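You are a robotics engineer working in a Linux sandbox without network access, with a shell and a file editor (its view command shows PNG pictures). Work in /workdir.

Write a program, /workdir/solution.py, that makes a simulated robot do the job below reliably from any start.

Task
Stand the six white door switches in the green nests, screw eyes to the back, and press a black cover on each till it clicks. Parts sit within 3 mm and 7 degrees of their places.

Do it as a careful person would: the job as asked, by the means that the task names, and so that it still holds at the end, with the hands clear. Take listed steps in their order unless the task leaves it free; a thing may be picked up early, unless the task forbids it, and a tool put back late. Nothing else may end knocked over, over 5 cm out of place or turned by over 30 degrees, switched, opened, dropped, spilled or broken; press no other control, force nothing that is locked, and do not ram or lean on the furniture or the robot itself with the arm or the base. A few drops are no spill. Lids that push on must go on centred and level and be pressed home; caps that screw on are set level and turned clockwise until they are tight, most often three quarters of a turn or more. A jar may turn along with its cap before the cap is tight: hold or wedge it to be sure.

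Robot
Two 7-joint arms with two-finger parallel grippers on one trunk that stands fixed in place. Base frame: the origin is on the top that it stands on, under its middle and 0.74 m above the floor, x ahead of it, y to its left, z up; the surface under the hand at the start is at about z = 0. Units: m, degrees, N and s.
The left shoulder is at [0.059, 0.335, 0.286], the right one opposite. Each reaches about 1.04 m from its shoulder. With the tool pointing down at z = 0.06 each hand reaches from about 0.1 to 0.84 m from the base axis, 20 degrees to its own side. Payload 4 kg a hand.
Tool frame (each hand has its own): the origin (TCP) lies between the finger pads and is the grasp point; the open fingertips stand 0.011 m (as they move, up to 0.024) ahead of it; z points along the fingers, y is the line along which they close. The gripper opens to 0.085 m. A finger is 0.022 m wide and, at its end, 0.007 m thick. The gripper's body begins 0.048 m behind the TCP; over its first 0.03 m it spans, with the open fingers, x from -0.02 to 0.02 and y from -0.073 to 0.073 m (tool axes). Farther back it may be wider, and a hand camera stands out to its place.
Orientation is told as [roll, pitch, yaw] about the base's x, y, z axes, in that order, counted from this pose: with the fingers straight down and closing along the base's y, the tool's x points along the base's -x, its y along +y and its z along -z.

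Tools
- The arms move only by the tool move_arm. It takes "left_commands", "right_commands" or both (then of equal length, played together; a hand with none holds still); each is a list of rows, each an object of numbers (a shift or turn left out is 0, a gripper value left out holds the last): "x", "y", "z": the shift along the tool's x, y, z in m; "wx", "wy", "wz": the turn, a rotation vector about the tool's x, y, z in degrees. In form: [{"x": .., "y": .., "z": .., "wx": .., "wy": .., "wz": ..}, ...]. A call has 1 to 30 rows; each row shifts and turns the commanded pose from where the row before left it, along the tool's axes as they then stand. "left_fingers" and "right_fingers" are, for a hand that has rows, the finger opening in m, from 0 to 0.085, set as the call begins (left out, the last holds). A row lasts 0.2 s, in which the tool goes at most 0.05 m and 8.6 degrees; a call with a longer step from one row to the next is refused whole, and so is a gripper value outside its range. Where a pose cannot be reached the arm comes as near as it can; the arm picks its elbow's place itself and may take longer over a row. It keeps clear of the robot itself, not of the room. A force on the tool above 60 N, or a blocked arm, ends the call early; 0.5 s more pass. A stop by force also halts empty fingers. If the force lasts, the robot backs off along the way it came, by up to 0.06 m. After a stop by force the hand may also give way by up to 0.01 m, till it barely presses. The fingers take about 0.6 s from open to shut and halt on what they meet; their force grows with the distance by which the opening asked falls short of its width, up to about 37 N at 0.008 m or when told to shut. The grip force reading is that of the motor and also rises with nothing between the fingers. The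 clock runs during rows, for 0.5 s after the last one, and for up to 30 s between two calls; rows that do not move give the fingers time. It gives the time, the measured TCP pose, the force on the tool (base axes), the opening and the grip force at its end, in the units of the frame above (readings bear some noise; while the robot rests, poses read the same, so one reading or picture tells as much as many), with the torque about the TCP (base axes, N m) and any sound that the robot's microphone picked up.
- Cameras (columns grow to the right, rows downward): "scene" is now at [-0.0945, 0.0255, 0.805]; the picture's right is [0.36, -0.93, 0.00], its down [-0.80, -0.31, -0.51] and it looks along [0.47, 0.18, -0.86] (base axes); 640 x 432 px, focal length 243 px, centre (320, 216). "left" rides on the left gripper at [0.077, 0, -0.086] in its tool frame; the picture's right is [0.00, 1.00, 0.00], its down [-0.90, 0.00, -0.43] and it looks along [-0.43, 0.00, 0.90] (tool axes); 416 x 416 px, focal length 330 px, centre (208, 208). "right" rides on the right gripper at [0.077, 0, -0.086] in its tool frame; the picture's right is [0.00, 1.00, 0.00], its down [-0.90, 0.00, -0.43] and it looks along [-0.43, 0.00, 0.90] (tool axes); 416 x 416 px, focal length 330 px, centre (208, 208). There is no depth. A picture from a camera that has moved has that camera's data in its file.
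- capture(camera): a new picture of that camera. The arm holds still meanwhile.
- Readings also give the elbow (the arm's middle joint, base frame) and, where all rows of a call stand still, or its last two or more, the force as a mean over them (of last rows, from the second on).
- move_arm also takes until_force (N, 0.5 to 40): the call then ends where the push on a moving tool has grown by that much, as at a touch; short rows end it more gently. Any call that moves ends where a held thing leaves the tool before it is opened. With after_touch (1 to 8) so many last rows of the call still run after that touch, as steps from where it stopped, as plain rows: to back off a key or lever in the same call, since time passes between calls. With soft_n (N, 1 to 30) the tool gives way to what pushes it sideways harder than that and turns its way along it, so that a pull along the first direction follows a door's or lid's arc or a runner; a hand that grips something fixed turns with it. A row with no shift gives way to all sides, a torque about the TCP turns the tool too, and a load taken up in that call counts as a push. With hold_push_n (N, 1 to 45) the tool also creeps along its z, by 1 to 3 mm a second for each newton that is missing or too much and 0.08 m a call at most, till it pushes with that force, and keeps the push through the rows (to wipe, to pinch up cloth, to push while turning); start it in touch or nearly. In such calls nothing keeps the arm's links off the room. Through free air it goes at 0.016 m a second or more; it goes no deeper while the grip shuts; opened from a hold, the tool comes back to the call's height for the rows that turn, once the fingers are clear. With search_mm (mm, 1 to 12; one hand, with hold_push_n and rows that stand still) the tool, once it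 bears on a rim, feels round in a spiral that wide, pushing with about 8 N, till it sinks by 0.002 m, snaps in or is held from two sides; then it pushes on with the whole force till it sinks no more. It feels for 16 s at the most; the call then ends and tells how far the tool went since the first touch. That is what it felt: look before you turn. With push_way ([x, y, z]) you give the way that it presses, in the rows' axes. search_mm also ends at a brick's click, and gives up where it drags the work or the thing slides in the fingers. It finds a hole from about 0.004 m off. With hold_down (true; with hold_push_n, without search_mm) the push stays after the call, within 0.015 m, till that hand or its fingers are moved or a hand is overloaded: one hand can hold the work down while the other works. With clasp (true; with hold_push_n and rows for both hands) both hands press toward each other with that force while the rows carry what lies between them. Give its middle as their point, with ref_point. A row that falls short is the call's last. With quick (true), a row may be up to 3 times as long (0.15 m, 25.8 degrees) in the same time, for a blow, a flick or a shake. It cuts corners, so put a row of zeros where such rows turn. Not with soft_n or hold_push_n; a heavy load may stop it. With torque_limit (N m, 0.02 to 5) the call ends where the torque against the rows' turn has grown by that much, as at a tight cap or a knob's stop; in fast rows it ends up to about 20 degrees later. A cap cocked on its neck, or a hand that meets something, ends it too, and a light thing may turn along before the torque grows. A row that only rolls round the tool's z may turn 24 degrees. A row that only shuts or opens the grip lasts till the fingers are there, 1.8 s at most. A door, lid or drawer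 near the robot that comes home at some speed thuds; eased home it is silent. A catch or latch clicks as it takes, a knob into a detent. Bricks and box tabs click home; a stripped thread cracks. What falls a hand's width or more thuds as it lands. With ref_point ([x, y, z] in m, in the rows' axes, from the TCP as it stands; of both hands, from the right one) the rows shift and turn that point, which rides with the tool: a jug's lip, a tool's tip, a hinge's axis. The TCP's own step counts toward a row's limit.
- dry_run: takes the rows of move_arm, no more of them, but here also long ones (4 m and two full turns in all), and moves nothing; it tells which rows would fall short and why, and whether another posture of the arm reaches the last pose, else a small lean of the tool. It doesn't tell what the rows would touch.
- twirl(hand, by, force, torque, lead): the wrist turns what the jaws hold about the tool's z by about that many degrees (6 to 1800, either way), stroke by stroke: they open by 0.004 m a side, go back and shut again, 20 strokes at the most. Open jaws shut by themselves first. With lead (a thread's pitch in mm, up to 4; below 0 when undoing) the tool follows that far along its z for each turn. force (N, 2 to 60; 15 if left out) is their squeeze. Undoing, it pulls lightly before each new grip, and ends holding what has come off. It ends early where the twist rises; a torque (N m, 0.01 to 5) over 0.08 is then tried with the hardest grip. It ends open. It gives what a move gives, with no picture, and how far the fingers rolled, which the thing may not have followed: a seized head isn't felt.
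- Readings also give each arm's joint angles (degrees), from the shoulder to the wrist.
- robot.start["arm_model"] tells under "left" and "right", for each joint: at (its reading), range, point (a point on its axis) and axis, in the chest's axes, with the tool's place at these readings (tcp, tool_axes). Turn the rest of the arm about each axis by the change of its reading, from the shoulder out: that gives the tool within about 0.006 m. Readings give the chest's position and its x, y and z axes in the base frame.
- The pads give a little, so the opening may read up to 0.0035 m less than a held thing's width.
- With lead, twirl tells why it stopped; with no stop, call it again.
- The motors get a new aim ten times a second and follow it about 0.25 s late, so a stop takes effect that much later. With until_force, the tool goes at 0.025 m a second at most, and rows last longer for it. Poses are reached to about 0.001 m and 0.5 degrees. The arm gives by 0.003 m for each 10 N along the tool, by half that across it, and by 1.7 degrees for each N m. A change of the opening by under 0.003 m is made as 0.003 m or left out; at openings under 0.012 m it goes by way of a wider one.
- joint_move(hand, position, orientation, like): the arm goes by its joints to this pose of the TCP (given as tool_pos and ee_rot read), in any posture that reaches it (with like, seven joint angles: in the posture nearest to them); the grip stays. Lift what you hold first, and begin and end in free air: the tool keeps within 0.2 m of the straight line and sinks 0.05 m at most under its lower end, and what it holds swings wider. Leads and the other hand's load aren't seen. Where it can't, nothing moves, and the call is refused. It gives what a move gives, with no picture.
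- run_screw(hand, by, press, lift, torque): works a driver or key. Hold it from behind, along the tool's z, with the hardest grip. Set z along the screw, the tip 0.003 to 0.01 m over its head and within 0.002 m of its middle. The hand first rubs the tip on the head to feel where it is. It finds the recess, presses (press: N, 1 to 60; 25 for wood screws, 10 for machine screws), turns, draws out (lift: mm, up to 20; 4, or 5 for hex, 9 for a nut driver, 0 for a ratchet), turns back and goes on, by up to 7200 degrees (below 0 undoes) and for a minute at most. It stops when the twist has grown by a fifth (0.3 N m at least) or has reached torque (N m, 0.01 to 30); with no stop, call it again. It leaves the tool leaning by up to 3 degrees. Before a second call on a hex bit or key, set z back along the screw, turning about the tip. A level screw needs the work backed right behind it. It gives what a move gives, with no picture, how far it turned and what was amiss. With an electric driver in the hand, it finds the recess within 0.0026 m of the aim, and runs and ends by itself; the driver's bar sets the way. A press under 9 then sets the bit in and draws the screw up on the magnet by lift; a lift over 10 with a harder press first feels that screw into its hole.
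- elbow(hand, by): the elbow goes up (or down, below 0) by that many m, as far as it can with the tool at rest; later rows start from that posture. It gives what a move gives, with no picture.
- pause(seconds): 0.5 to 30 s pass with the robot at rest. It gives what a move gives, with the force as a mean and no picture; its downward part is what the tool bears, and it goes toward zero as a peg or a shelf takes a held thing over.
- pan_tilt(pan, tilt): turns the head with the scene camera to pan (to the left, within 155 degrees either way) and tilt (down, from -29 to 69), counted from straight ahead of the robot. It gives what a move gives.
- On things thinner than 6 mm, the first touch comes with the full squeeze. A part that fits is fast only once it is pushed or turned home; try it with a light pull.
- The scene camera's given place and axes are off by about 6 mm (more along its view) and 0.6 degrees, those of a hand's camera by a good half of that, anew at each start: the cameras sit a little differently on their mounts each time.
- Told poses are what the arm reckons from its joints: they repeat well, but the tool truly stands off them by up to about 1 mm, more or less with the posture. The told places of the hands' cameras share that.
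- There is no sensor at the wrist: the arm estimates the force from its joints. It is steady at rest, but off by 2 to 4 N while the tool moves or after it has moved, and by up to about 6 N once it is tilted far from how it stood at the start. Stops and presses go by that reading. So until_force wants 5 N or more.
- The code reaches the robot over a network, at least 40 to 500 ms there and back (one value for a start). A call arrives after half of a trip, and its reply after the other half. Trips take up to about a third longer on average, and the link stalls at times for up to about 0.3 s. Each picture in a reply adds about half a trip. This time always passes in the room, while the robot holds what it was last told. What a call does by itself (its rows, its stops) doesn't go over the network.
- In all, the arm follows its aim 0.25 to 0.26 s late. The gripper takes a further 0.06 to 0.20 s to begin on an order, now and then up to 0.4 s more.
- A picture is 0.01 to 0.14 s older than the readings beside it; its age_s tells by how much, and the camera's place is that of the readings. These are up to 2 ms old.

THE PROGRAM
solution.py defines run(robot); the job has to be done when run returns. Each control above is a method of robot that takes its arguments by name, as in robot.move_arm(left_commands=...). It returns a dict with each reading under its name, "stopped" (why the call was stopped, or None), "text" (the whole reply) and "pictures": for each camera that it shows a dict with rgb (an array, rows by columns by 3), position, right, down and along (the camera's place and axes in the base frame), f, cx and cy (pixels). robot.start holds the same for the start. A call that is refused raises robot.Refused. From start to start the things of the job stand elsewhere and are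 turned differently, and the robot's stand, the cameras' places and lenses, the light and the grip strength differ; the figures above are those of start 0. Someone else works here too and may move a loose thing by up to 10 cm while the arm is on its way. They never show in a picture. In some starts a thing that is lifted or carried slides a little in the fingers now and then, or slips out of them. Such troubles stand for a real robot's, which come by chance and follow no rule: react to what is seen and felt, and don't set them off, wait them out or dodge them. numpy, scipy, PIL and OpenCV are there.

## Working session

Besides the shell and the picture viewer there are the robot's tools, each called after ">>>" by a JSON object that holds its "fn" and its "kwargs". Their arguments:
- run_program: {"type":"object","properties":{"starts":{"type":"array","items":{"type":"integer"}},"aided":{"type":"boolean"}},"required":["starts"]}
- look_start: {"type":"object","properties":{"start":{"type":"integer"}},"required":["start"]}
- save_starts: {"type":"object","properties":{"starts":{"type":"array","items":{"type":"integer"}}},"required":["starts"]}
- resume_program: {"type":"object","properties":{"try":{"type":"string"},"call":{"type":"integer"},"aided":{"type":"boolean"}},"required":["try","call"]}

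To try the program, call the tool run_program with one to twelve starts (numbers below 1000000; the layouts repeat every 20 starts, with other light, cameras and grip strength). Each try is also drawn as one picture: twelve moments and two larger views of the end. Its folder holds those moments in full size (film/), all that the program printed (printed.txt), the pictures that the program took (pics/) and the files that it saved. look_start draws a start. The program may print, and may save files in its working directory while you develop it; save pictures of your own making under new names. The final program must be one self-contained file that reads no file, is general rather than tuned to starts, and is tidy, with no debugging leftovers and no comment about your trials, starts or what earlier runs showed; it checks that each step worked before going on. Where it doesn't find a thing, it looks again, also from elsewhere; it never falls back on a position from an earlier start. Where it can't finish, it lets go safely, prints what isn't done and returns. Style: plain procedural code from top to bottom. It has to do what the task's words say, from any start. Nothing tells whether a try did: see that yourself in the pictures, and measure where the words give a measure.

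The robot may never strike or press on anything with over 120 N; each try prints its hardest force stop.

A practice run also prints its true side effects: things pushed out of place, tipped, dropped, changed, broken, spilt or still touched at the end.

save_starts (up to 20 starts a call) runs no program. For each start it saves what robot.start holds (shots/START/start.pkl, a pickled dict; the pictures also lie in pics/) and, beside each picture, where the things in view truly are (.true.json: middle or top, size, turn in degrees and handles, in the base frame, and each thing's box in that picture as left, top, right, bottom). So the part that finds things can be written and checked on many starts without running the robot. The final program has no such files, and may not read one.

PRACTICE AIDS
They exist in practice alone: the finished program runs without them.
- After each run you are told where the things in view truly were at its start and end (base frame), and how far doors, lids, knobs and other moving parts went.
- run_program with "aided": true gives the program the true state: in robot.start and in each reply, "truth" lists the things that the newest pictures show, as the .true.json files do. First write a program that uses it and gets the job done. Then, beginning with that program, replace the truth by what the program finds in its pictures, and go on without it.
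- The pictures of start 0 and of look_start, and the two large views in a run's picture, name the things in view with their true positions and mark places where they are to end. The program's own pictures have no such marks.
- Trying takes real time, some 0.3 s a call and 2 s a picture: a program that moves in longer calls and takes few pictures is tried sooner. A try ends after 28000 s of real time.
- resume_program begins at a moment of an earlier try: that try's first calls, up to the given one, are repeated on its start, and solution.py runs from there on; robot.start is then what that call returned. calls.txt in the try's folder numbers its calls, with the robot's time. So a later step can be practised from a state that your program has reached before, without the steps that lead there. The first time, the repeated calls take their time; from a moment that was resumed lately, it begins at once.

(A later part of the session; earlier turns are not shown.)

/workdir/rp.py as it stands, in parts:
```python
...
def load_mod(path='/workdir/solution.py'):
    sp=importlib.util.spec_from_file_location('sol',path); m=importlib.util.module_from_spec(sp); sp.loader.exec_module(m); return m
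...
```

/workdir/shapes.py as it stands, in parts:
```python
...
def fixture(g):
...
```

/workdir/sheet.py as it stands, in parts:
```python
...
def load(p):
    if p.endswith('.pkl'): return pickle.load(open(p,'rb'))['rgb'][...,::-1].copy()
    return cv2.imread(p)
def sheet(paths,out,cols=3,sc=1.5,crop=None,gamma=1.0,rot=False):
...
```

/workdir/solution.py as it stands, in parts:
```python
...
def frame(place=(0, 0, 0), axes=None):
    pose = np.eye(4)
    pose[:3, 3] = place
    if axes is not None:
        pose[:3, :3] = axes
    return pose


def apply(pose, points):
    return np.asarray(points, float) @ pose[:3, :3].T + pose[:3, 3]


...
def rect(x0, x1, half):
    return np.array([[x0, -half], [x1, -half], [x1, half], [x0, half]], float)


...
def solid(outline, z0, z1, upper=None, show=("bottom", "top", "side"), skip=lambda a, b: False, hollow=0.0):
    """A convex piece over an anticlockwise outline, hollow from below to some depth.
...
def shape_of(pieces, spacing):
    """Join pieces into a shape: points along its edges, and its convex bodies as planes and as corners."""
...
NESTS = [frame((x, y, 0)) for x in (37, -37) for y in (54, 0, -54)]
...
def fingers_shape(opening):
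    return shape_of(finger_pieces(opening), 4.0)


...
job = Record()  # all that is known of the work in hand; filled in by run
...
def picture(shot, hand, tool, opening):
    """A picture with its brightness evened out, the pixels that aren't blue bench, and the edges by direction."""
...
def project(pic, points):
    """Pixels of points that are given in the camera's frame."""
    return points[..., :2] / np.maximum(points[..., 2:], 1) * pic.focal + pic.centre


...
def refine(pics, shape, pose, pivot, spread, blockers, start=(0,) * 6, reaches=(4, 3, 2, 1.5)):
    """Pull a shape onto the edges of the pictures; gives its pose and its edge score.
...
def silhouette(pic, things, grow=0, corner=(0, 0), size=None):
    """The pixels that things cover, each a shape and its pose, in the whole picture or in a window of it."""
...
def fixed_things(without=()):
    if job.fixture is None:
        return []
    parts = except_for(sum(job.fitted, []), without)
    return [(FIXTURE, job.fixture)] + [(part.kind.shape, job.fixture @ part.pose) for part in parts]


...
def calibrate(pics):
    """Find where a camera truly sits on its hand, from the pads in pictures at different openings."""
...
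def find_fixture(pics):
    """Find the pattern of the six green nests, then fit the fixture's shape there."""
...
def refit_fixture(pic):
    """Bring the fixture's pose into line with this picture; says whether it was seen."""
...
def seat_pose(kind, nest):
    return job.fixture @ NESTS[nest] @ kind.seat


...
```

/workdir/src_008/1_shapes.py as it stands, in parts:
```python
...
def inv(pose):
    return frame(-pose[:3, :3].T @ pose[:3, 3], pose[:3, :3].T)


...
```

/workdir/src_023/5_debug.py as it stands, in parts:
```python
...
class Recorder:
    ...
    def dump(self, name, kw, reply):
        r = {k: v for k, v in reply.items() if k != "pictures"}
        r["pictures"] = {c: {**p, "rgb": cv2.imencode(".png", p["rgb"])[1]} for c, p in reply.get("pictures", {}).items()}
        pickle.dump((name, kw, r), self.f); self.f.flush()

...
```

```bash
cd /workdir && ls runs/024_start215/pics | grep png | tr '\n' ' '; echo; awk '{print $1,$2,$4}' runs/024_start215/calls.txt | grep capture | tr '\n' ';'; cat sheet.py; cat runs/024_start215/pics/$(ls runs/024_start215/pics | grep json | sed -n 40p) | head -c 700
```

```text
000_left.png 000_right.png 000_scene.png 009_left.png 011_left.png 012_left.png 016_left.png 020_left.png 023_left.png 027_left.png 030_left.png 038_left.png 048_left.png 055_left.png 060_left.png 070_left.png 077_left.png 082_left.png 092_left.png 099_left.png 104_left.png 114_left.png 121_left.png 131_right.png 134_right.png 135_right.png 140_right.png 149_right.png 156_right.png 161_right.png 169_right.png 176_right.png 182_right.png 191_right.png 194_right.png 203_right.png 208_right.png 217_right.png 229_right.png 233_right.png 243_right.png 254_right.png 259_right.png 267_right.png 279_right.png 283_right.png 296_right.png 299_right.png 304_right.png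 322_right.png 327_right.png 336_right.png 339_right.png 347_right.png 353_right.png 366_right.png 372_right.png 380_right.png 390_right.png 395_right.png 401_left.png 404_left.png 407_left.png 415_right.png 424_left.png 427_left.png 431_left.png 434_left.png 437_left.png 440_left.png 443_left.png 446_left.png 449_left.png 454_left.png 457_left.png 460_left.png 466_right.png 475_left.png 478_left.png 481_left.png 484_left.png 488_left.png 
7 13.3 capture;9 15.2 capture;10 17.9 capture;13 21.6 capture;16 25.2 capture;19 28.8 capture;22 33.4 capture;25 36.9 capture;31 74.3 capture;39 87.0 capture;45 96.0 capture;49 100.8 capture;57 111.7 capture;63 120.8 capture;67 125.7 capture;75 138.6 capture;81 147.9 capture;86 153.5 capture;94 164.5 capture;100 173.8 capture;109 192.2 capture;111 194.2 capture;112 197.2 capture;117 202.6 capture;125 215.3 capture;131 223.7 capture;135 228.1 capture;143 239.6 capture;149 247.9 capture;155 254.9 capture;163 265.5 capture;166 269.4 capture;174 285.8 capture;178 293.4 capture;186 308.9 capture;197 324.0 capture;201 332.2 capture;210 348.3 capture;221 363.2 capture;225 367.6 capture;233 377.7 capture;244 392.7 capture;248 399.2 capture;260 415.6 capture;263 419.3 capture;268 426.0 capture;284 457.6 capture;289 466.7 capture;297 476.9 capture;300 481.0 capture;308 494.1 capture;313 503.8 capture;326 523.9 capture;331 531.0 capture;339 541.5 capture;349 555.4 capture;353 561.4 capture;359 573.4 capture;362 577.3 capture;365 581.7 capture;372 595.2 capture;381 615.5 capture;384 621.6 capture;387 631.2 capture;390 635.7 capture;393 641.0 capture;396 643.4 capture;399 646.7 capture;402 652.0 capture;405 657.0 capture;409 696.5 capture;412 700.2 capture;415 706.4 capture;421 719.1 capture;429 738.4 capture;432 744.6 capture;435 752.7 capture;438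 755.5 capture;441 771.0 capture;import sys,pickle,cv2,numpy as np
def load(p):
    if p.endswith('.pkl'): return pickle.load(open(p,'rb'))['rgb'][...,::-1].copy()
    return cv2.imread(p)
def sheet(paths,out,cols=3,sc=1.5,crop=None,gamma=1.0,rot=False):
    ims=[]
    for p in paths:
        im=load(p)
        if crop: im=im[crop[1]:crop[3],crop[0]:crop[2]]
        im=(255*(im/255.)**gamma).astype(np.uint8)
        if rot: im=im[::-1,::-1]
        im=cv2.resize(im,None,fx=sc,fy=sc,interpolation=cv2.INTER_CUBIC)
        cv2.putText(im,p.split('/')[-1][:-4],(3,15),0,0.5,(0,0,255),1)
        ims.append(im)
    while len(ims)%cols: ims.append(np.zeros_like(ims[0]))
    cv2.imwrite(out,np.vstack([np.hstack(ims[i:i+cols]) for i in range(0,len(ims),cols)]))
{"position": [0.2248, 0.2539, 0.1447], "right": [0.0455, -0.9989, -0.0028], "down": [-0.8147, -0.0387, 0.5785], "along": [-0.578, -0.024, -0.8156], "f": 329.8, "cx": 208.0, "cy": 208.0, "age_s": 0.12}
```

```bash
cd /workdir && python3 - <<'E'
from sheet import sheet
d='runs/024_start215/pics/'
n=[217,229,233,243,254,259,267,279,283,296,299,304,322,327,336,339,347,353,366,372]
sheet([d+'%03d_right.png'%i for i in n],'v/a.png',cols=5,sc=0.85,gamma=0.8)
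E
```

```text
(no output)
```

View /workdir/v/a.png

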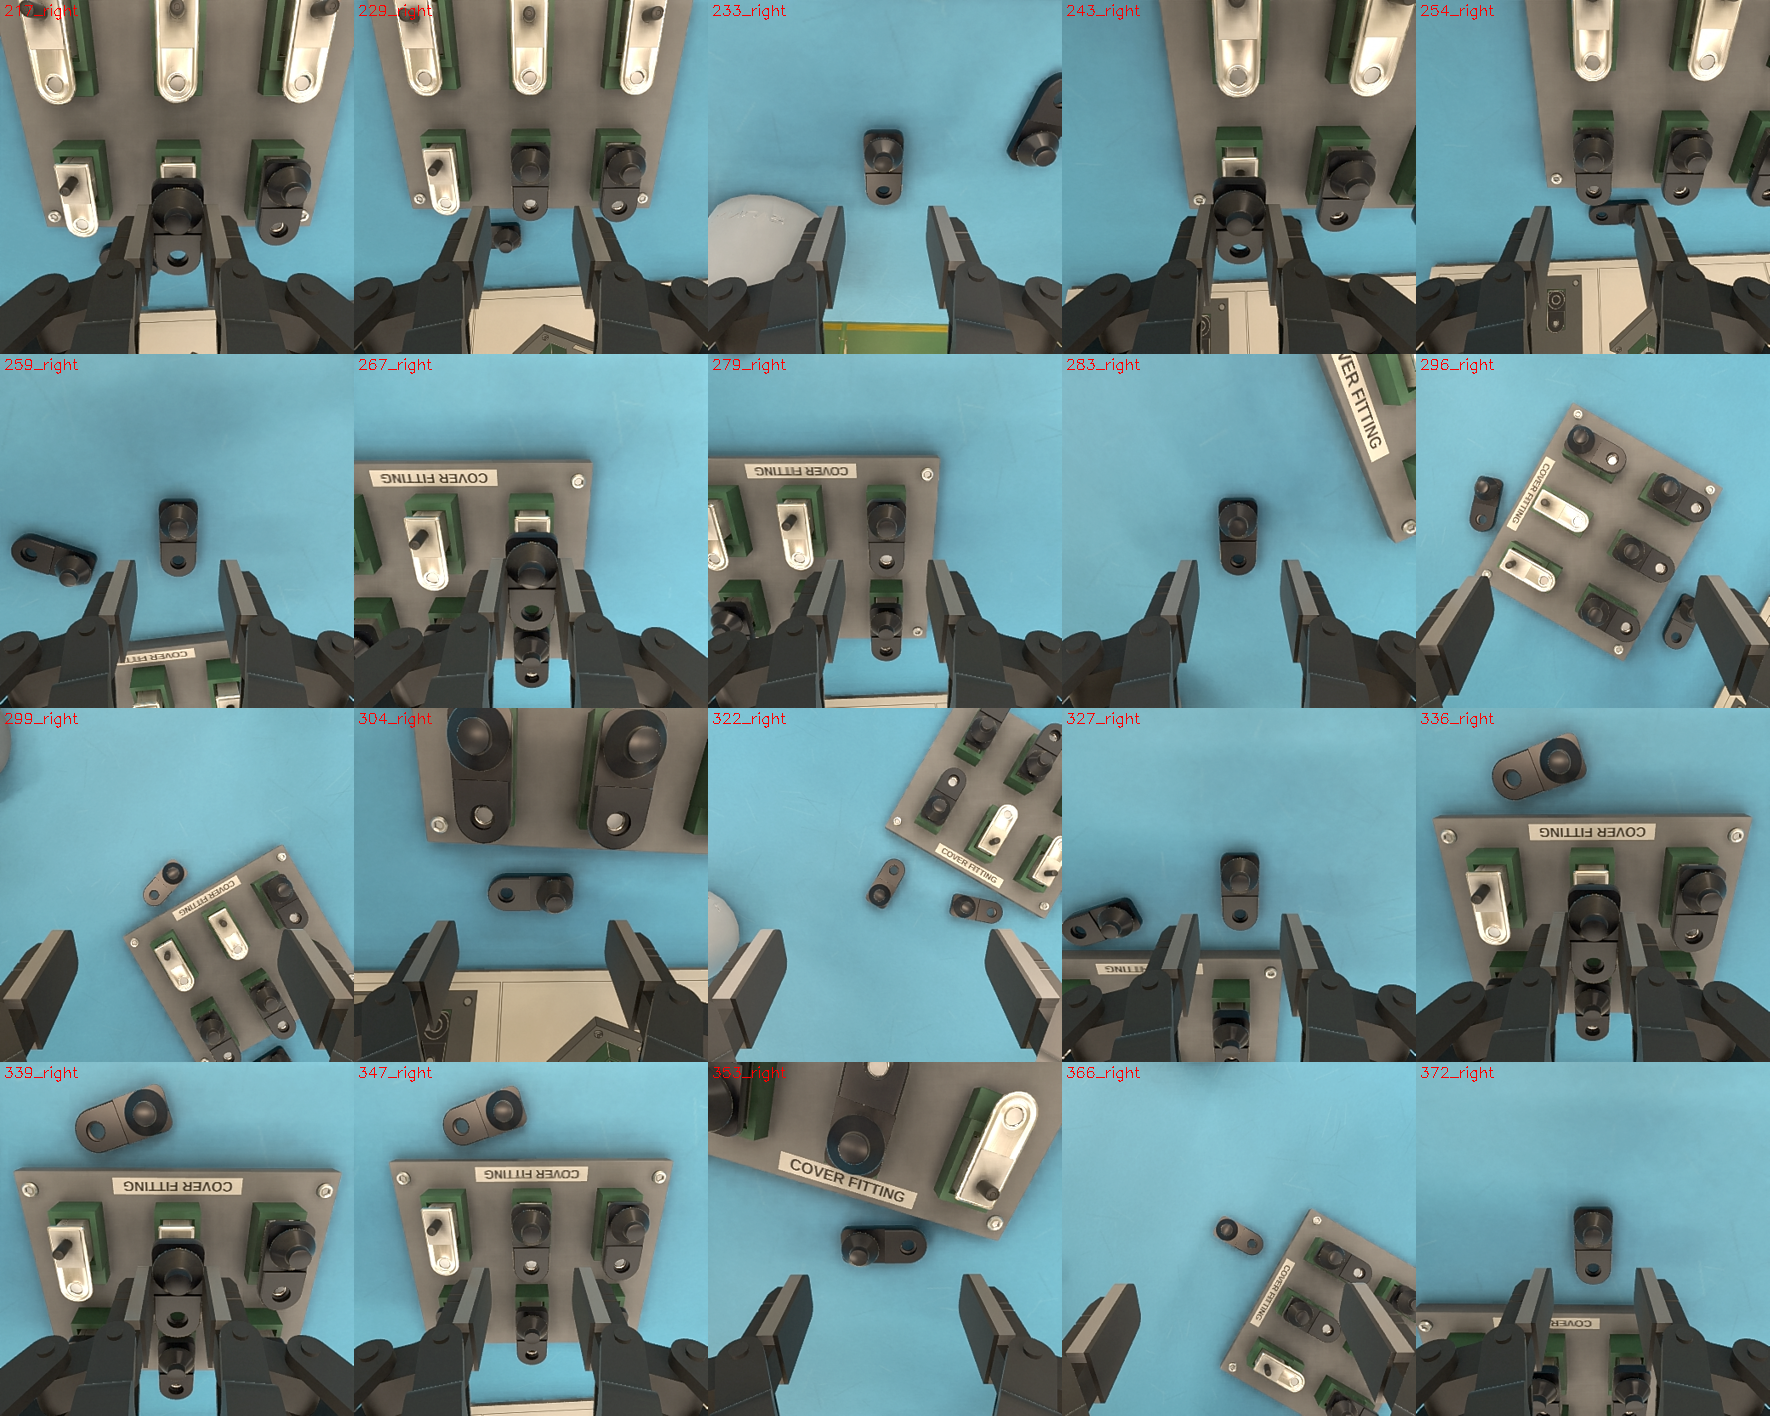

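```bash
cd /workdir && python3 - <<'E'
from sheet import sheet
import glob
d='runs/024_start215/pics/'
n=[380,390,395,401,404,407,415,424,427,431,460,466,475,484,488]
sheet([glob.glob(d+'%03d_*.png'%i)[0] for i in n],'v/a.png',cols=5,sc=0.85,gamma=1.0)
E
sed -n '221,246p' runs/024_start215/calls.txt | tr '\n' ';'
```

```text
221 363.2 s capture;222 364.7 s dry_run;223 365.0 s dry_run;224 367.4 s move_arm;225 367.6 s capture;226 369.0 s move_arm;227 370.8 s move_arm;228 372.1 s move_arm;229 373.5 s move_arm;230 373.8 s dry_run;231 375.6 s move_arm;232 377.4 s move_arm;233 377.7 s capture;234 380.4 s move_arm;235 381.4 s move_arm;236 383.2 s move_arm;237 384.7 s move_arm;238 386.1 s move_arm;239 387.3 s move_arm;240 388.6 s move_arm;241 390.0 s move_arm;242 391.1 s move_arm;243 392.4 s move_arm;244 392.7 s capture;245 394.0 s dry_run;246 394.4 s dry_run;
```

View /workdir/v/a.png

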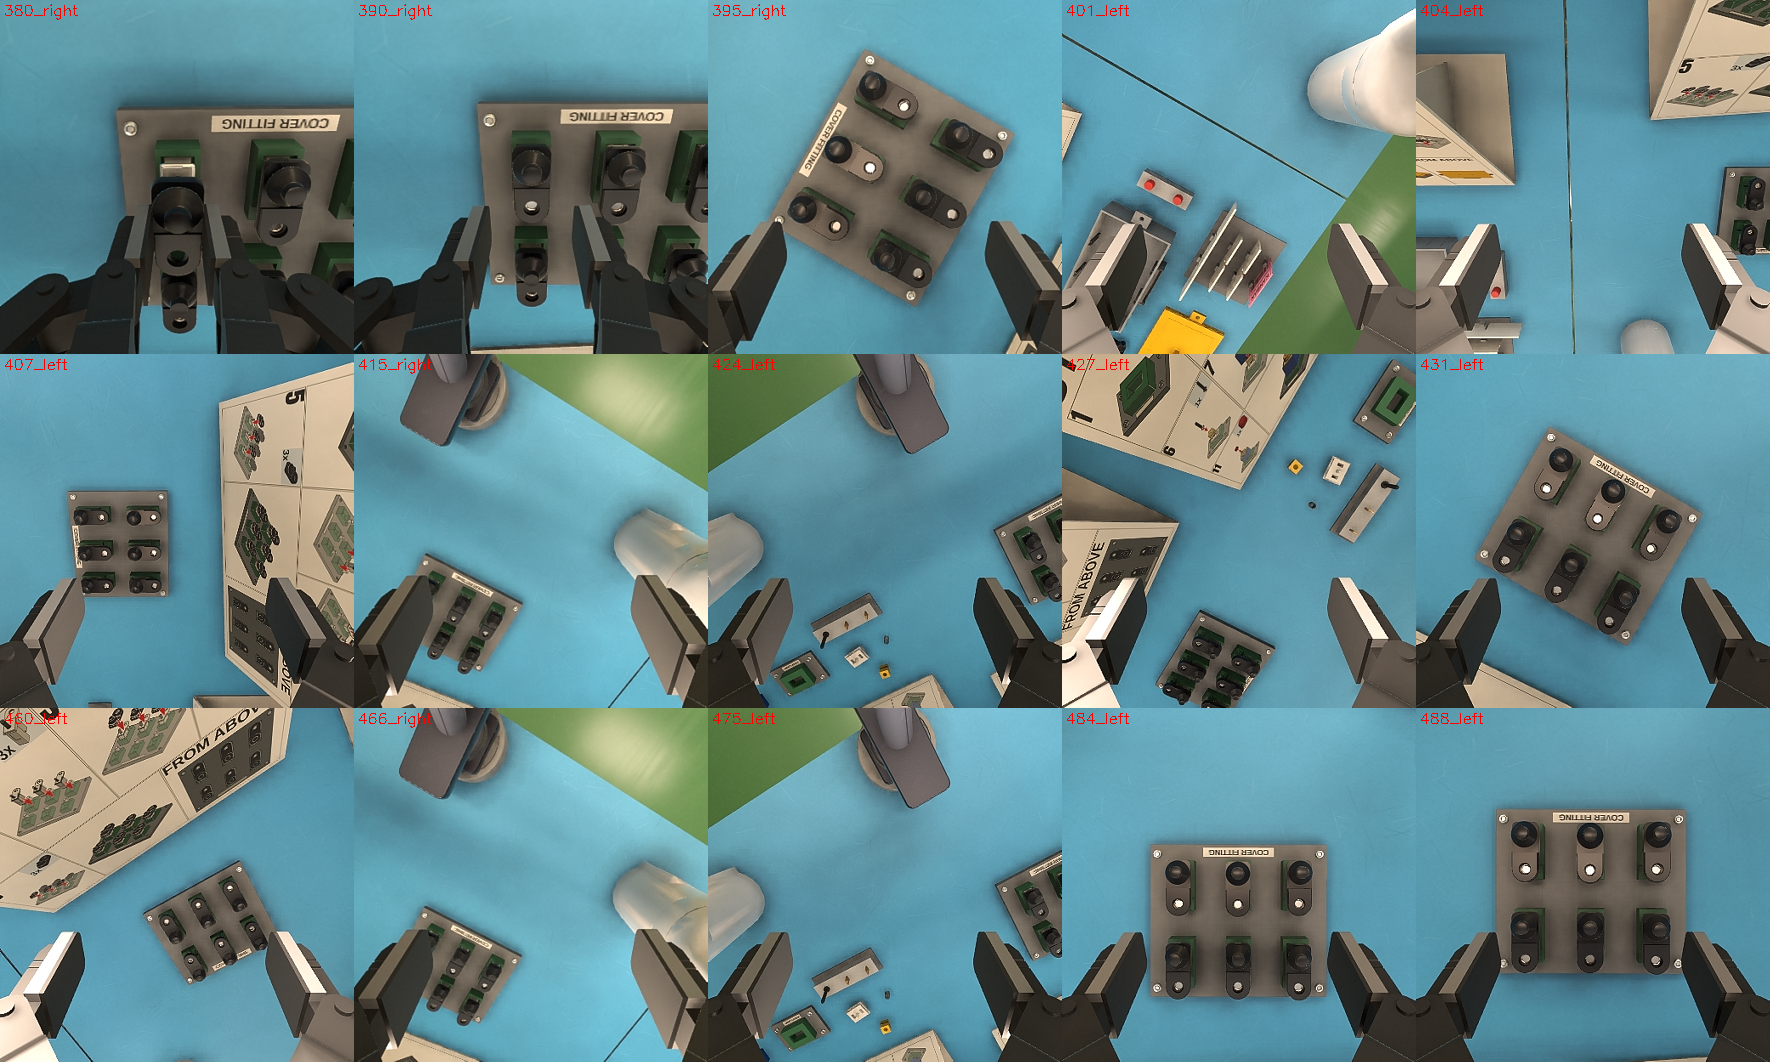

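```bash
cd /workdir && cat > t_glare.py <<'E'
import sys,glob,json,cv2,numpy as np,pickle
from rp import load_mod
S=load_mod('/workdir/runs/024_start215/solution.py')
def pic_of(p,opening):
    j=json.load(open(p[:-4]+'.json')); hand=p[:-4].split('_')[-1]
    cam=S.frame(np.array(j['position'])*1000,S.Rotation.from_matrix(np.c_[j['right'],j['down'],j['along']]).as_matrix())
    return S.picture(dict(rgb=cv2.imread(p)[...,::-1],f=j['f'],cx=j['cx'],cy=j['cy']),hand,cam@S.inv(S.MOUNT),opening)
def setup(d):
    vars(S.job).update(held=None,loose=[],fixture=None,fitted=[[] for _ in range(6)],mount=dict.fromkeys(S.SIDE,S.MOUNT),free=np.zeros(S.MAP_SIZE,bool),clutter=np.zeros(S.MAP_SIZE,bool),calibrated=set())
    ps=[p for p in sorted(glob.glob(d+'/pics/*.png')) if '000_' not in p]
    for hand in S.SIDE:
        h=[p for p in ps if hand in p]
        if h: S.calibrate([pic_of(h[0],40),pic_of(h[1],85)])
    S.find_fixture([pic_of(p,85) for p in ps[1:8]])
    return ps
if __name__=='__main__':
  out=[]
  for d in sys.argv[2:]:
    ps=setup(d); F=S.job.fixture
    for p in ps[2:]:
        pic=pic_of(p,85); S.job.fixture=F
        c=S.project(pic,S.apply(S.inv(pic.camera),F[:3,3]))
        if (c<-100).any() or (c>516).any() or not S.refit_fixture(pic): continue
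        hide=S.silhouette(pic,[(S.fingers_shape(o),pic.tool) for o in (85,37,22)],3)
        hide|=S.silhouette(pic,[(S.shape_of([S.solid(S.rect(-35,30,15),-15,45)],10),pic.tool)],0) if pic.tool[2,3]<80 else False
        for n in range(6):
            top=S.silhouette(pic,[(S.NEST_TOP,S.job.fixture@S.NESTS[n])])
            if top.sum()<60 or (top&hide).any() or top[[0,-1]].any() or top[:,[0,-1]].any(): continue
            sc=[]
            for k in (S.SWITCH,S.COVER):
                seat=S.seat_pose(k,n)
                sc.append(S.refine([pic],k.shape,seat,seat@S.frame(k.middle),(1.5,1.5,1.5,3,3,3),lambda _:S.fixed_things(),reaches=(5,3,2,1.5))[1])
            out.append((p,n,pic.greens[top].mean(),*np.percentile(pic.rgb[top,0],(15,25,35,50,75)),*sc,top.sum()))
  pickle.dump(out,open(sys.argv[1],'wb'))
E
export OMP_NUM_THREADS=1; ds=(runs/024_* runs/019_*); (python3 t_glare.py /tmp/g1.pkl ${ds[@]:0:12} & python3 t_glare.py /tmp/g2.pkl ${ds[@]:12}; wait); python3 - <<'E'
import pickle,numpy as np
o=pickle.load(open('/tmp/g1.pkl','rb'))+pickle.load(open('/tmp/g2.pkl','rb'))
a=np.array([r[2:] for r in o]); np.set_printoptions(precision=2,suppress=True,linewidth=150)
print(len(a), 'green',(a[:,0]>0.3).sum())
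m=a[:,0]<=0.3
sw=m&(a[:,4]>160); cv=m&(a[:,4]<=160)
for name,s in (('sw',sw),('cv',cv)):
    print(name,s.sum()); print(np.percentile(a[s],(0,1,5,50,95,99,100),axis=0))
for r in sorted((r for r in o if r[2]<=0.3 and 100<r[6]<185),key=lambda r:r[6]): print(r[0][5:],r[1],np.array(r[2:]))
E
```

```text
Still running in the background as job /tmp/bash_jobs.1000/b213476a8978 (pid 8796).
```

```bash
cat /tmp/bash_jobs.1000/b213476a8978/stdout | head -120; tail -5 /tmp/bash_jobs.1000/b213476a8978/stderr
```

```text
2208 green 719
sw 809
[[   0.     23.97   85.29  130.68  160.7   188.83    0.5     0.22  217.  ]
 [   0.     34.05   97.55  141.55  166.8   194.41    0.53    0.25  308.16]
 [   0.     47.3   119.41  153.1   174.01  205.25    0.57    0.28  415.  ]
 [   0.    124.26  161.69  183.49  208.33  246.      0.71    0.4  1450.  ]
 [   0.    177.89  204.47  226.23  247.21  303.29    0.85    0.51 3762.8 ]
 [   0.    214.28  231.23  247.81  267.46  318.91    0.87    0.53 4249.76]
 [   0.01  226.51  244.99  260.42  280.05  324.2     0.93    0.55 4734.  ]]
cv 680
[[   0.      7.36   11.96   17.     21.06   29.45    0.18    0.23  216.  ]
 [   0.     10.64   16.17   20.28   25.26   36.41    0.2     0.26  271.58]
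 [   0.     14.96   20.11   24.76   30.41   43.11    0.23    0.3   330.8 ]
 [   0.     29.37   34.39   40.38   54.43   69.17    0.34    0.72 1406.5 ]
 [   0.     41.89   53.3    72.82   98.99  123.58    0.53    0.79 2067.05]
 [   0.     59.44  107.06  129.93  151.63  212.98    0.78    0.82 3775.01]
 [   0.27  120.21  134.79  143.25  158.98  240.53    0.84    0.83 4615.  ]]
024_start215/pics/481_left.png 3 [  0.    35.75  47.78  76.31 101.37 115.88   0.44   0.79 814.  ]
024_start215/pics/488_left.png 3 [  0.    37.34  47.47  79.44 102.24 121.35   0.42   0.8  988.  ]
019_start201/pics/339_right.png 4 [   0.     36.3    52.31   79.26  103.49  121.15    0.26    0.61 1025.  ]
019_start207/pics/350_right.png 5 [   0.     33.4    44.92   66.24  103.55  123.5     0.42    0.78 1038.  ]
019_start203/pics/336_left.png 4 [  0.    37.54  63.99  83.55 110.4  125.2    0.36   0.69 900.  ]
019_start207/pics/350_right.png 4 [   0.     30.96   51.94   76.51  112.46  139.86    0.36    0.77 1015.  ]
024_start215/pics/407_left.png 0 [  0.    38.21  50.74  72.81 115.81 133.33   0.51   0.72 310.  ]
024_start215/pics/488_left.png 5 [  0.    39.06  53.29  76.25 122.68 143.46   0.44   0.79 954.  ]
024_start215/pics/440_left.png 5 [  0.    38.32  55.27  76.07 123.98 141.14   0.49   0.78 574.  ]
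024_start215/pics/431_left.png 5 [  0.    40.89  55.89  78.96 125.75 143.76   0.43   0.8  827.  ]
024_start215/pics/481_left.png 5 [  0.    37.76  55.34  77.98 126.2  142.31   0.44   0.79 832.  ]
024_start215/pics/395_right.png 4 [   0.     38.47   67.96   92.59  129.12  160.2     0.35    0.74 1043.  ]
019_start204/pics/192_left.png 3 [  0.    42.8   51.07  70.36 131.94 180.95   0.61   0.42 880.  ]
024_start215/pics/440_left.png 4 [  0.    39.82  64.32  81.11 133.31 150.33   0.4    0.76 574.  ]
024_start215/pics/481_left.png 4 [  0.    35.31  61.16  82.58 136.1  152.81   0.4    0.74 801.  ]
024_start215/pics/488_left.png 4 [  0.    36.43  61.29  83.51 136.56 159.21   0.38   0.79 936.  ]
024_start215/pics/431_left.png 4 [  0.    36.77  62.22  81.1  139.48 155.24   0.41   0.73 802.  ]
024_start221/pics/147_right.png 3 [   0.    106.68  128.18  136.54  141.53  145.53    0.45    0.41 1721.  ]
024_start220/pics/079_left.png 1 [   0.     51.42   99.28  123.68  141.64  223.38    0.84    0.44 1304.  ]
024_start220/pics/101_left.png 2 [   0.     53.68   99.26  122.11  148.11  227.21    0.81    0.43 1291.  ]
019_start208/pics/247_right.png 3 [   0.    108.18  118.91  127.73  148.9   193.25    0.78    0.41 1119.  ]
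024_start220/pics/122_left.png 2 [  0.    47.05 105.31 129.66 149.61 177.16   0.73   0.44 635.  ]
019_start209/pics/231_right.png 4 [  0.    34.47  42.39  52.57 149.64 211.42   0.78   0.39 933.  ]
019_start210/pics/288_right.png 5 [   0.    102.33  133.17  141.98  151.1   179.07    0.55    0.27 3585.  ]
019_start201/pics/058_left.png 1 [   0.     58.69  100.33  125.27  151.57  218.89    0.81    0.37 1249.  ]
024_start220/pics/122_left.png 5 [   0.     51.86   99.39  124.58  151.88  221.67    0.82    0.45 1304.  ]
019_start210/pics/300_right.png 5 [   0.    108.59  134.79  143.25  153.2   183.02    0.6     0.29 2596.  ]
024_start220/pics/101_left.png 1 [   0.     62.29  113.63  134.78  154.01  219.33    0.68    0.32 1332.  ]
024_start220/pics/057_left.png 0 [   0.     57.55  103.45  130.98  154.12  240.53    0.83    0.42 1304.  ]
024_start220/pics/079_left.png 0 [   0.     63.99  114.18  136.44  158.39  223.85    0.68    0.35 1324.  ]
019_start208/pics/256_right.png 3 [  0.   120.21 125.5  139.32 158.71 206.13   0.8    0.41 959.  ]
024_start217/pics/094_right.png 0 [   0.     30.83   80.25  127.62  158.98  210.06    0.74    0.33 1260.  ]
019_start201/pics/080_left.png 2 [   0.     58.7   109.6   140.37  160.7   226.61    0.81    0.38 1249.  ]
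019_start207/pics/075_left.png 1 [   0.     58.35  108.89  141.22  161.81  243.75    0.83    0.45 1402.  ]
024_start225/pics/121_left.png 2 [  0.    40.83 104.54 139.9  161.99 201.93   0.73   0.44 672.  ]
024_start220/pics/326_right.png 5 [   0.     96.82  131.08  141.5   163.05  190.67    0.68    0.45 1697.  ]
019_start207/pics/054_left.png 0 [   0.     58.53  111.28  141.33  163.18  248.26    0.82    0.41 1370.  ]
019_start209/pics/205_right.png 4 [   0.    100.54  138.16  151.97  163.7   192.51    0.65    0.36 4017.  ]
019_start211/pics/220_left.png 5 [   0.    103.71  142.58  155.43  164.14  189.72    0.53    0.29 3748.  ]
019_start201/pics/102_left.png 0 [   0.     69.45  118.92  142.69  164.29  232.29    0.82    0.39 1381.  ]
019_start210/pics/288_right.png 4 [   0.    120.15  138.69  153.38  166.78  188.83    0.74    0.38 3493.  ]
019_start209/pics/231_right.png 2 [   0.    134.19  145.49  154.41  167.04  195.36    0.77    0.33 1944.  ]
019_start208/pics/111_right.png 2 [   0.     23.97   92.57  130.68  167.42  217.78    0.76    0.38 1169.  ]
019_start210/pics/210_right.png 4 [   0.     86.9   128.31  151.5   167.43  193.17    0.62    0.28 4500.  ]
019_start207/pics/096_left.png 2 [   0.     60.79  112.23  143.34  167.46  258.61    0.88    0.43 1408.  ]
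024_start213/pics/057_left.png 1 [   0.     61.63  116.4   148.53  168.64  241.59    0.84    0.41 1184.  ]
019_start208/pics/131_right.png 0 [  0.    52.93 120.44 152.34 168.77 209.31   0.76   0.43 659.  ]
019_start201/pics/180_right.png 4 [   0.     74.43  122.23  150.05  168.89  238.98    0.75    0.41 1401.  ]
019_start211/pics/205_left.png 4 [   0.    111.45  144.11  155.51  168.98  193.85    0.61    0.26 2639.  ]
019_start211/pics/228_left.png 5 [   0.    110.05  146.32  157.4   169.44  194.4     0.64    0.28 2674.  ]
019_start210/pics/315_right.png 5 [   0.    121.27  142.83  155.36  170.12  195.86    0.81    0.45 3551.  ]
019_start211/pics/194_left.png 4 [   0.    105.06  142.25  159.24  170.49  195.61    0.55    0.26 3680.  ]
019_start209/pics/217_right.png 4 [   0.    111.05  145.45  156.88  170.6   196.26    0.62    0.35 2828.  ]
019_start210/pics/327_right.png 5 [   0.    129.09  147.27  156.63  170.85  195.12    0.72    0.45 2594.  ]
019_start202/pics/239_left.png 3 [  0.   139.16 147.52 153.78 171.03 201.1    0.71   0.38 878.  ]
019_start202/pics/289_right.png 4 [   0.    141.2   152.23  160.78  171.19  205.13    0.7     0.46 1489.  ]
024_start217/pics/135_right.png 0 [  0.    32.16 105.93 150.76 171.24 212.77   0.79   0.44 710.  ]
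019_start201/pics/160_right.png 3 [   0.     72.84  120.85  149.48  171.27  240.67    0.73    0.43 1411.  ]
024_start222/pics/281_right.png 4 [   0.    130.56  141.28  153.12  171.28  206.41    0.7     0.46 1831.  ]
024_start221/pics/055_left.png 1 [   0.     69.46  116.93  147.89  171.9   272.21    0.8     0.43 1301.  ]
024_start220/pics/176_right.png 4 [   0.     57.04  113.59  147.3   171.93  262.6     0.85    0.47 1510.  ]
024_start225/pics/154_right.png 0 [  0.    56.03 124.67 153.09 172.09 196.6    0.68   0.39 719.  ]
024_start225/pics/174_right.png 1 [  0.    52.96 118.15 152.91 172.23 197.77   0.71   0.38 709.  ]
019_start209/pics/240_right.png 2 [   0.    143.55  148.91  155.78  172.43  209.73    0.78    0.33 1573.  ]
024_start215/pics/055_left.png 1 [   0.     47.63  104.81  141.51  172.52  255.72    0.79    0.42 1161.  ]
019_start210/pics/300_right.png 4 [   0.    124.07  144.48  155.88  172.63  192.86    0.72    0.43 2582.  ]
024_start220/pics/176_right.png 1 [  0.    28.7   88.57 137.18 172.99 211.52   0.83   0.47 699.  ]
024_start220/pics/282_right.png 4 [   0.     89.94  131.84  153.35  173.15  201.25    0.69    0.46 1666.  ]
019_start202/pics/225_left.png 3 [  0.   136.17 151.47 158.43 173.3  202.12   0.78   0.42 917.  ]
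024_start213/pics/325_right.png 5 [  0.   124.19 144.7  156.75 173.4  194.7    0.82   0.52 892.  ]
019_start201/pics/123_left.png 5 [   0.     72.1   125.97  153.07  173.53  234.89    0.81    0.43 1348.  ]
024_start213/pics/175_right.png 1 [  0.    42.86 125.09 151.07 173.53 211.7    0.79   0.48 686.  ]
024_start220/pics/244_left.png 4 [   0.    102.47  130.79  152.18  174.    198.19    0.57    0.29 3483.  ]
019_start207/pics/075_left.png 0 [   0.     62.52  124.14  150.62  174.02  244.87    0.69    0.33 1443.  ]
024_start213/pics/078_left.png 2 [   0.     62.46  116.4   149.41  174.13  254.64    0.83    0.41 1154.  ]
019_start211/pics/220_left.png 4 [   0.    113.05  138.92  154.48  174.2   191.78    0.64    0.4  3628.  ]
019_start204/pics/201_left.png 3 [  0.   141.47 149.17 161.61 174.3  209.77   0.71   0.48 830.  ]
019_start200/pics/179_right.png 1 [  0.    47.18 121.5  157.87 174.36 221.76   0.77   0.45 685.  ]
024_start220/pics/155_right.png 3 [   0.     61.63  116.83  146.02  174.49  277.06    0.83    0.47 1506.  ]
024_start225/pics/218_right.png 4 [   0.     91.46  148.7   159.26  174.66  225.21    0.69    0.41 1219.  ]
019_start201/pics/180_right.png 1 [  0.    70.48 132.08 158.28 174.68 203.57   0.69   0.4  669.  ]
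024_start221/pics/153_right.png 0 [  0.    32.25  95.74 149.83 175.   216.77   0.76   0.47 717.  ]
019_start205/pics/234_right.png 2 [   0.    141.12  154.84  163.04  175.32  213.07    0.73    0.4  1729.  ]
019_start211/pics/205_left.png 3 [   0.    124.84  145.22  158.55  175.4   197.16    0.69    0.47 2572.  ]
024_start217/pics/155_right.png 1 [  0.    35.   109.75 146.24 175.42 214.57   0.82   0.5  712.  ]
019_start211/pics/228_left.png 4 [   0.    124.13  148.82  161.29  175.43  194.54    0.65    0.42 2605.  ]
019_start208/pics/067_right.png 0 [   0.     53.21  117.31  148.11  175.78  245.88    0.82    0.42 1252.  ]
024_start220/pics/244_left.png 5 [   0.    114.86  137.42  154.55  175.99  203.52    0.63    0.44 3363.  ]
019_start201/pics/102_left.png 1 [   0.     76.36  131.34  156.98  176.61  229.31    0.7     0.23 1389.  ]
019_start209/pics/175_right.png 0 [  0.    47.59 112.25 151.64 176.7  209.81   0.76   0.42 670.  ]
019_start208/pics/172_right.png 2 [  0.    34.01 125.19 155.38 176.73 225.22   0.82   0.46 655.  ]
024_start217/pics/175_right.png 2 [  0.    32.97 102.03 145.98 176.82 209.71   0.76   0.45 709.  ]
024_start213/pics/155_right.png 0 [  0.    51.31 126.2  151.61 176.97 219.46   0.82   0.43 691.  ]
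019_start211/pics/220_left.png 3 [   0.    106.98  143.8   159.12  177.03  200.34    0.57    0.27 3705.  ]
024_start213/pics/100_left.png 0 [   0.     74.68  127.16  156.78  177.06  254.66    0.8     0.42 1279.  ]
019_start211/pics/194_left.png 3 [   0.    117.65  145.21  160.1   177.51  198.31    0.72    0.47 3521.  ]
019_start205/pics/225_right.png 4 [   0.    130.64  151.96  160.3   177.95  222.38    0.7     0.4  1207.  ]
019_start207/pics/117_left.png 4 [   0.     59.84  127.51  159.65  178.01  260.97    0.84    0.44 1399.  ]
019_start201/pics/123_left.png 2 [  0.    55.93 125.82 160.28 178.05 205.43   0.76   0.46 656.  ]
024_start213/pics/121_left.png 2 [  0.    70.55 133.13 155.46 178.16 216.61   0.79   0.41 639.  ]
019_start203/pics/242_right.png 5 [   0.    121.32  141.91  155.4   178.71  214.69    0.76    0.44 3916.  ]
019_start205/pics/179_right.png 1 [  0.    38.88 115.64 152.02 179.09 224.29   0.77   0.43 705.  ]
024_start220/pics/253_left.png 5 [   0.    119.82  148.03  161.46  179.1   204.87    0.69    0.42 2515.  ]
```

```bash
cd /workdir && python3 - <<'E'
import pickle,numpy as np
o=pickle.load(open('/tmp/g1.pkl','rb'))+pickle.load(open('/tmp/g2.pkl','rb'))
o=[r for r in o if r[2]<=0.3]
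a=np.array([r[2:] for r in o]); np.set_printoptions(precision=2,suppress=True,linewidth=150)
for k in (100,150,200):
    v=a[:,4]+k*(a[:,6]-a[:,7]); s=np.sort(v); print(k, s[(s>70)&(s<195)].round())
v=a[:,4]+150*(a[:,6]-a[:,7])
for i in np.argsort(v):
    if 75<v[i]<190: print(o[i][0][5:],o[i][1],a[i],round(v[i]))
E
grep -h "work in" runs/018_*/log.txt | wc -l; grep -h " touch " runs/018_*/log.txt | wc -l;  grep -h -B1 "work in" runs/018_*/log.txt | grep -E " touch | insert " | head; ls runs | tr '\n' ' ' | sed 's/_start/:/g' | tail -c 1200
```

```text
100 [ 71.  71.  71.  77.  85.  88.  89.  90.  91.  95.  95.  95.  98. 102. 107. 145. 151. 178. 180. 182. 184. 186. 186. 187. 188. 189. 189. 190. 191.
 192. 193. 195. 195.]
150 [ 70.  71.  74.  75.  80.  81.  83.  84.  86.  91. 147. 160. 192. 194.]
200 [ 71.  74.  75.  76.  81. 149. 169.]
024_start215/pics/440_left.png 4 [  0.    39.82  64.32  81.11 133.31 150.33   0.4    0.76 574.  ] 80
024_start215/pics/440_left.png 5 [  0.    38.32  55.27  76.07 123.98 141.14   0.49   0.78 574.  ] 81
024_start218/pics/307_right.png 3 [   0.     20.42   29.96   70.81   88.8   101.99    0.32    0.36 1780.  ] 83
024_start215/pics/407_left.png 0 [  0.    38.21  50.74  72.81 115.81 133.33   0.51   0.72 310.  ] 84
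024_start215/pics/481_left.png 4 [  0.    35.31  61.16  82.58 136.1  152.81   0.4    0.74 801.  ] 86
024_start215/pics/431_left.png 4 [  0.    36.77  62.22  81.1  139.48 155.24   0.41   0.73 802.  ] 91
024_start221/pics/147_right.png 3 [   0.    106.68  128.18  136.54  141.53  145.53    0.45    0.41 1721.  ] 147
019_start204/pics/192_left.png 3 [  0.    42.8   51.07  70.36 131.94 180.95   0.61   0.42 880.  ] 160
9
27
002:0 003:0 004:0 005:0 006:0 006:1 006:2 007:2 007:3 007:4 007:5 007:6 007:7 008:10 008:11 008:12 008:13 008:14 008:15 008:2 008:4 008:6 008:7 008:8 008:9 009:16 009:17 009:18 009:19 009:21 009:27 009:28 009:29 009:31 009:33 009:34 009:35 010:100 010:102 010:105 010:107 010:109 010:111 010:114 010:117 011:120 011:123 011:126 011:128 011:133 011:136 012:120 013:120 014:40 014:41 014:42 014:43 014:44 014:45 014:46 014:47 014:48 014:49 014:50 014:51 015:42 016:142 016:144 016:146 017:150 017:151 017:153 017:155 017:157 017:158 018:161 018:164 018:167 018:172 019:200 019:201 019:202 019:203 019:204 019:205 019:206 019:207 019:208 019:209 019:210 019:211 020:205 021:205 022:205 022:208 023:205 023:210 024:212 024:213 024:214 024:215 024:216 024:217 024:218 024:219 024:220 024:221 024:222 024:225 
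```

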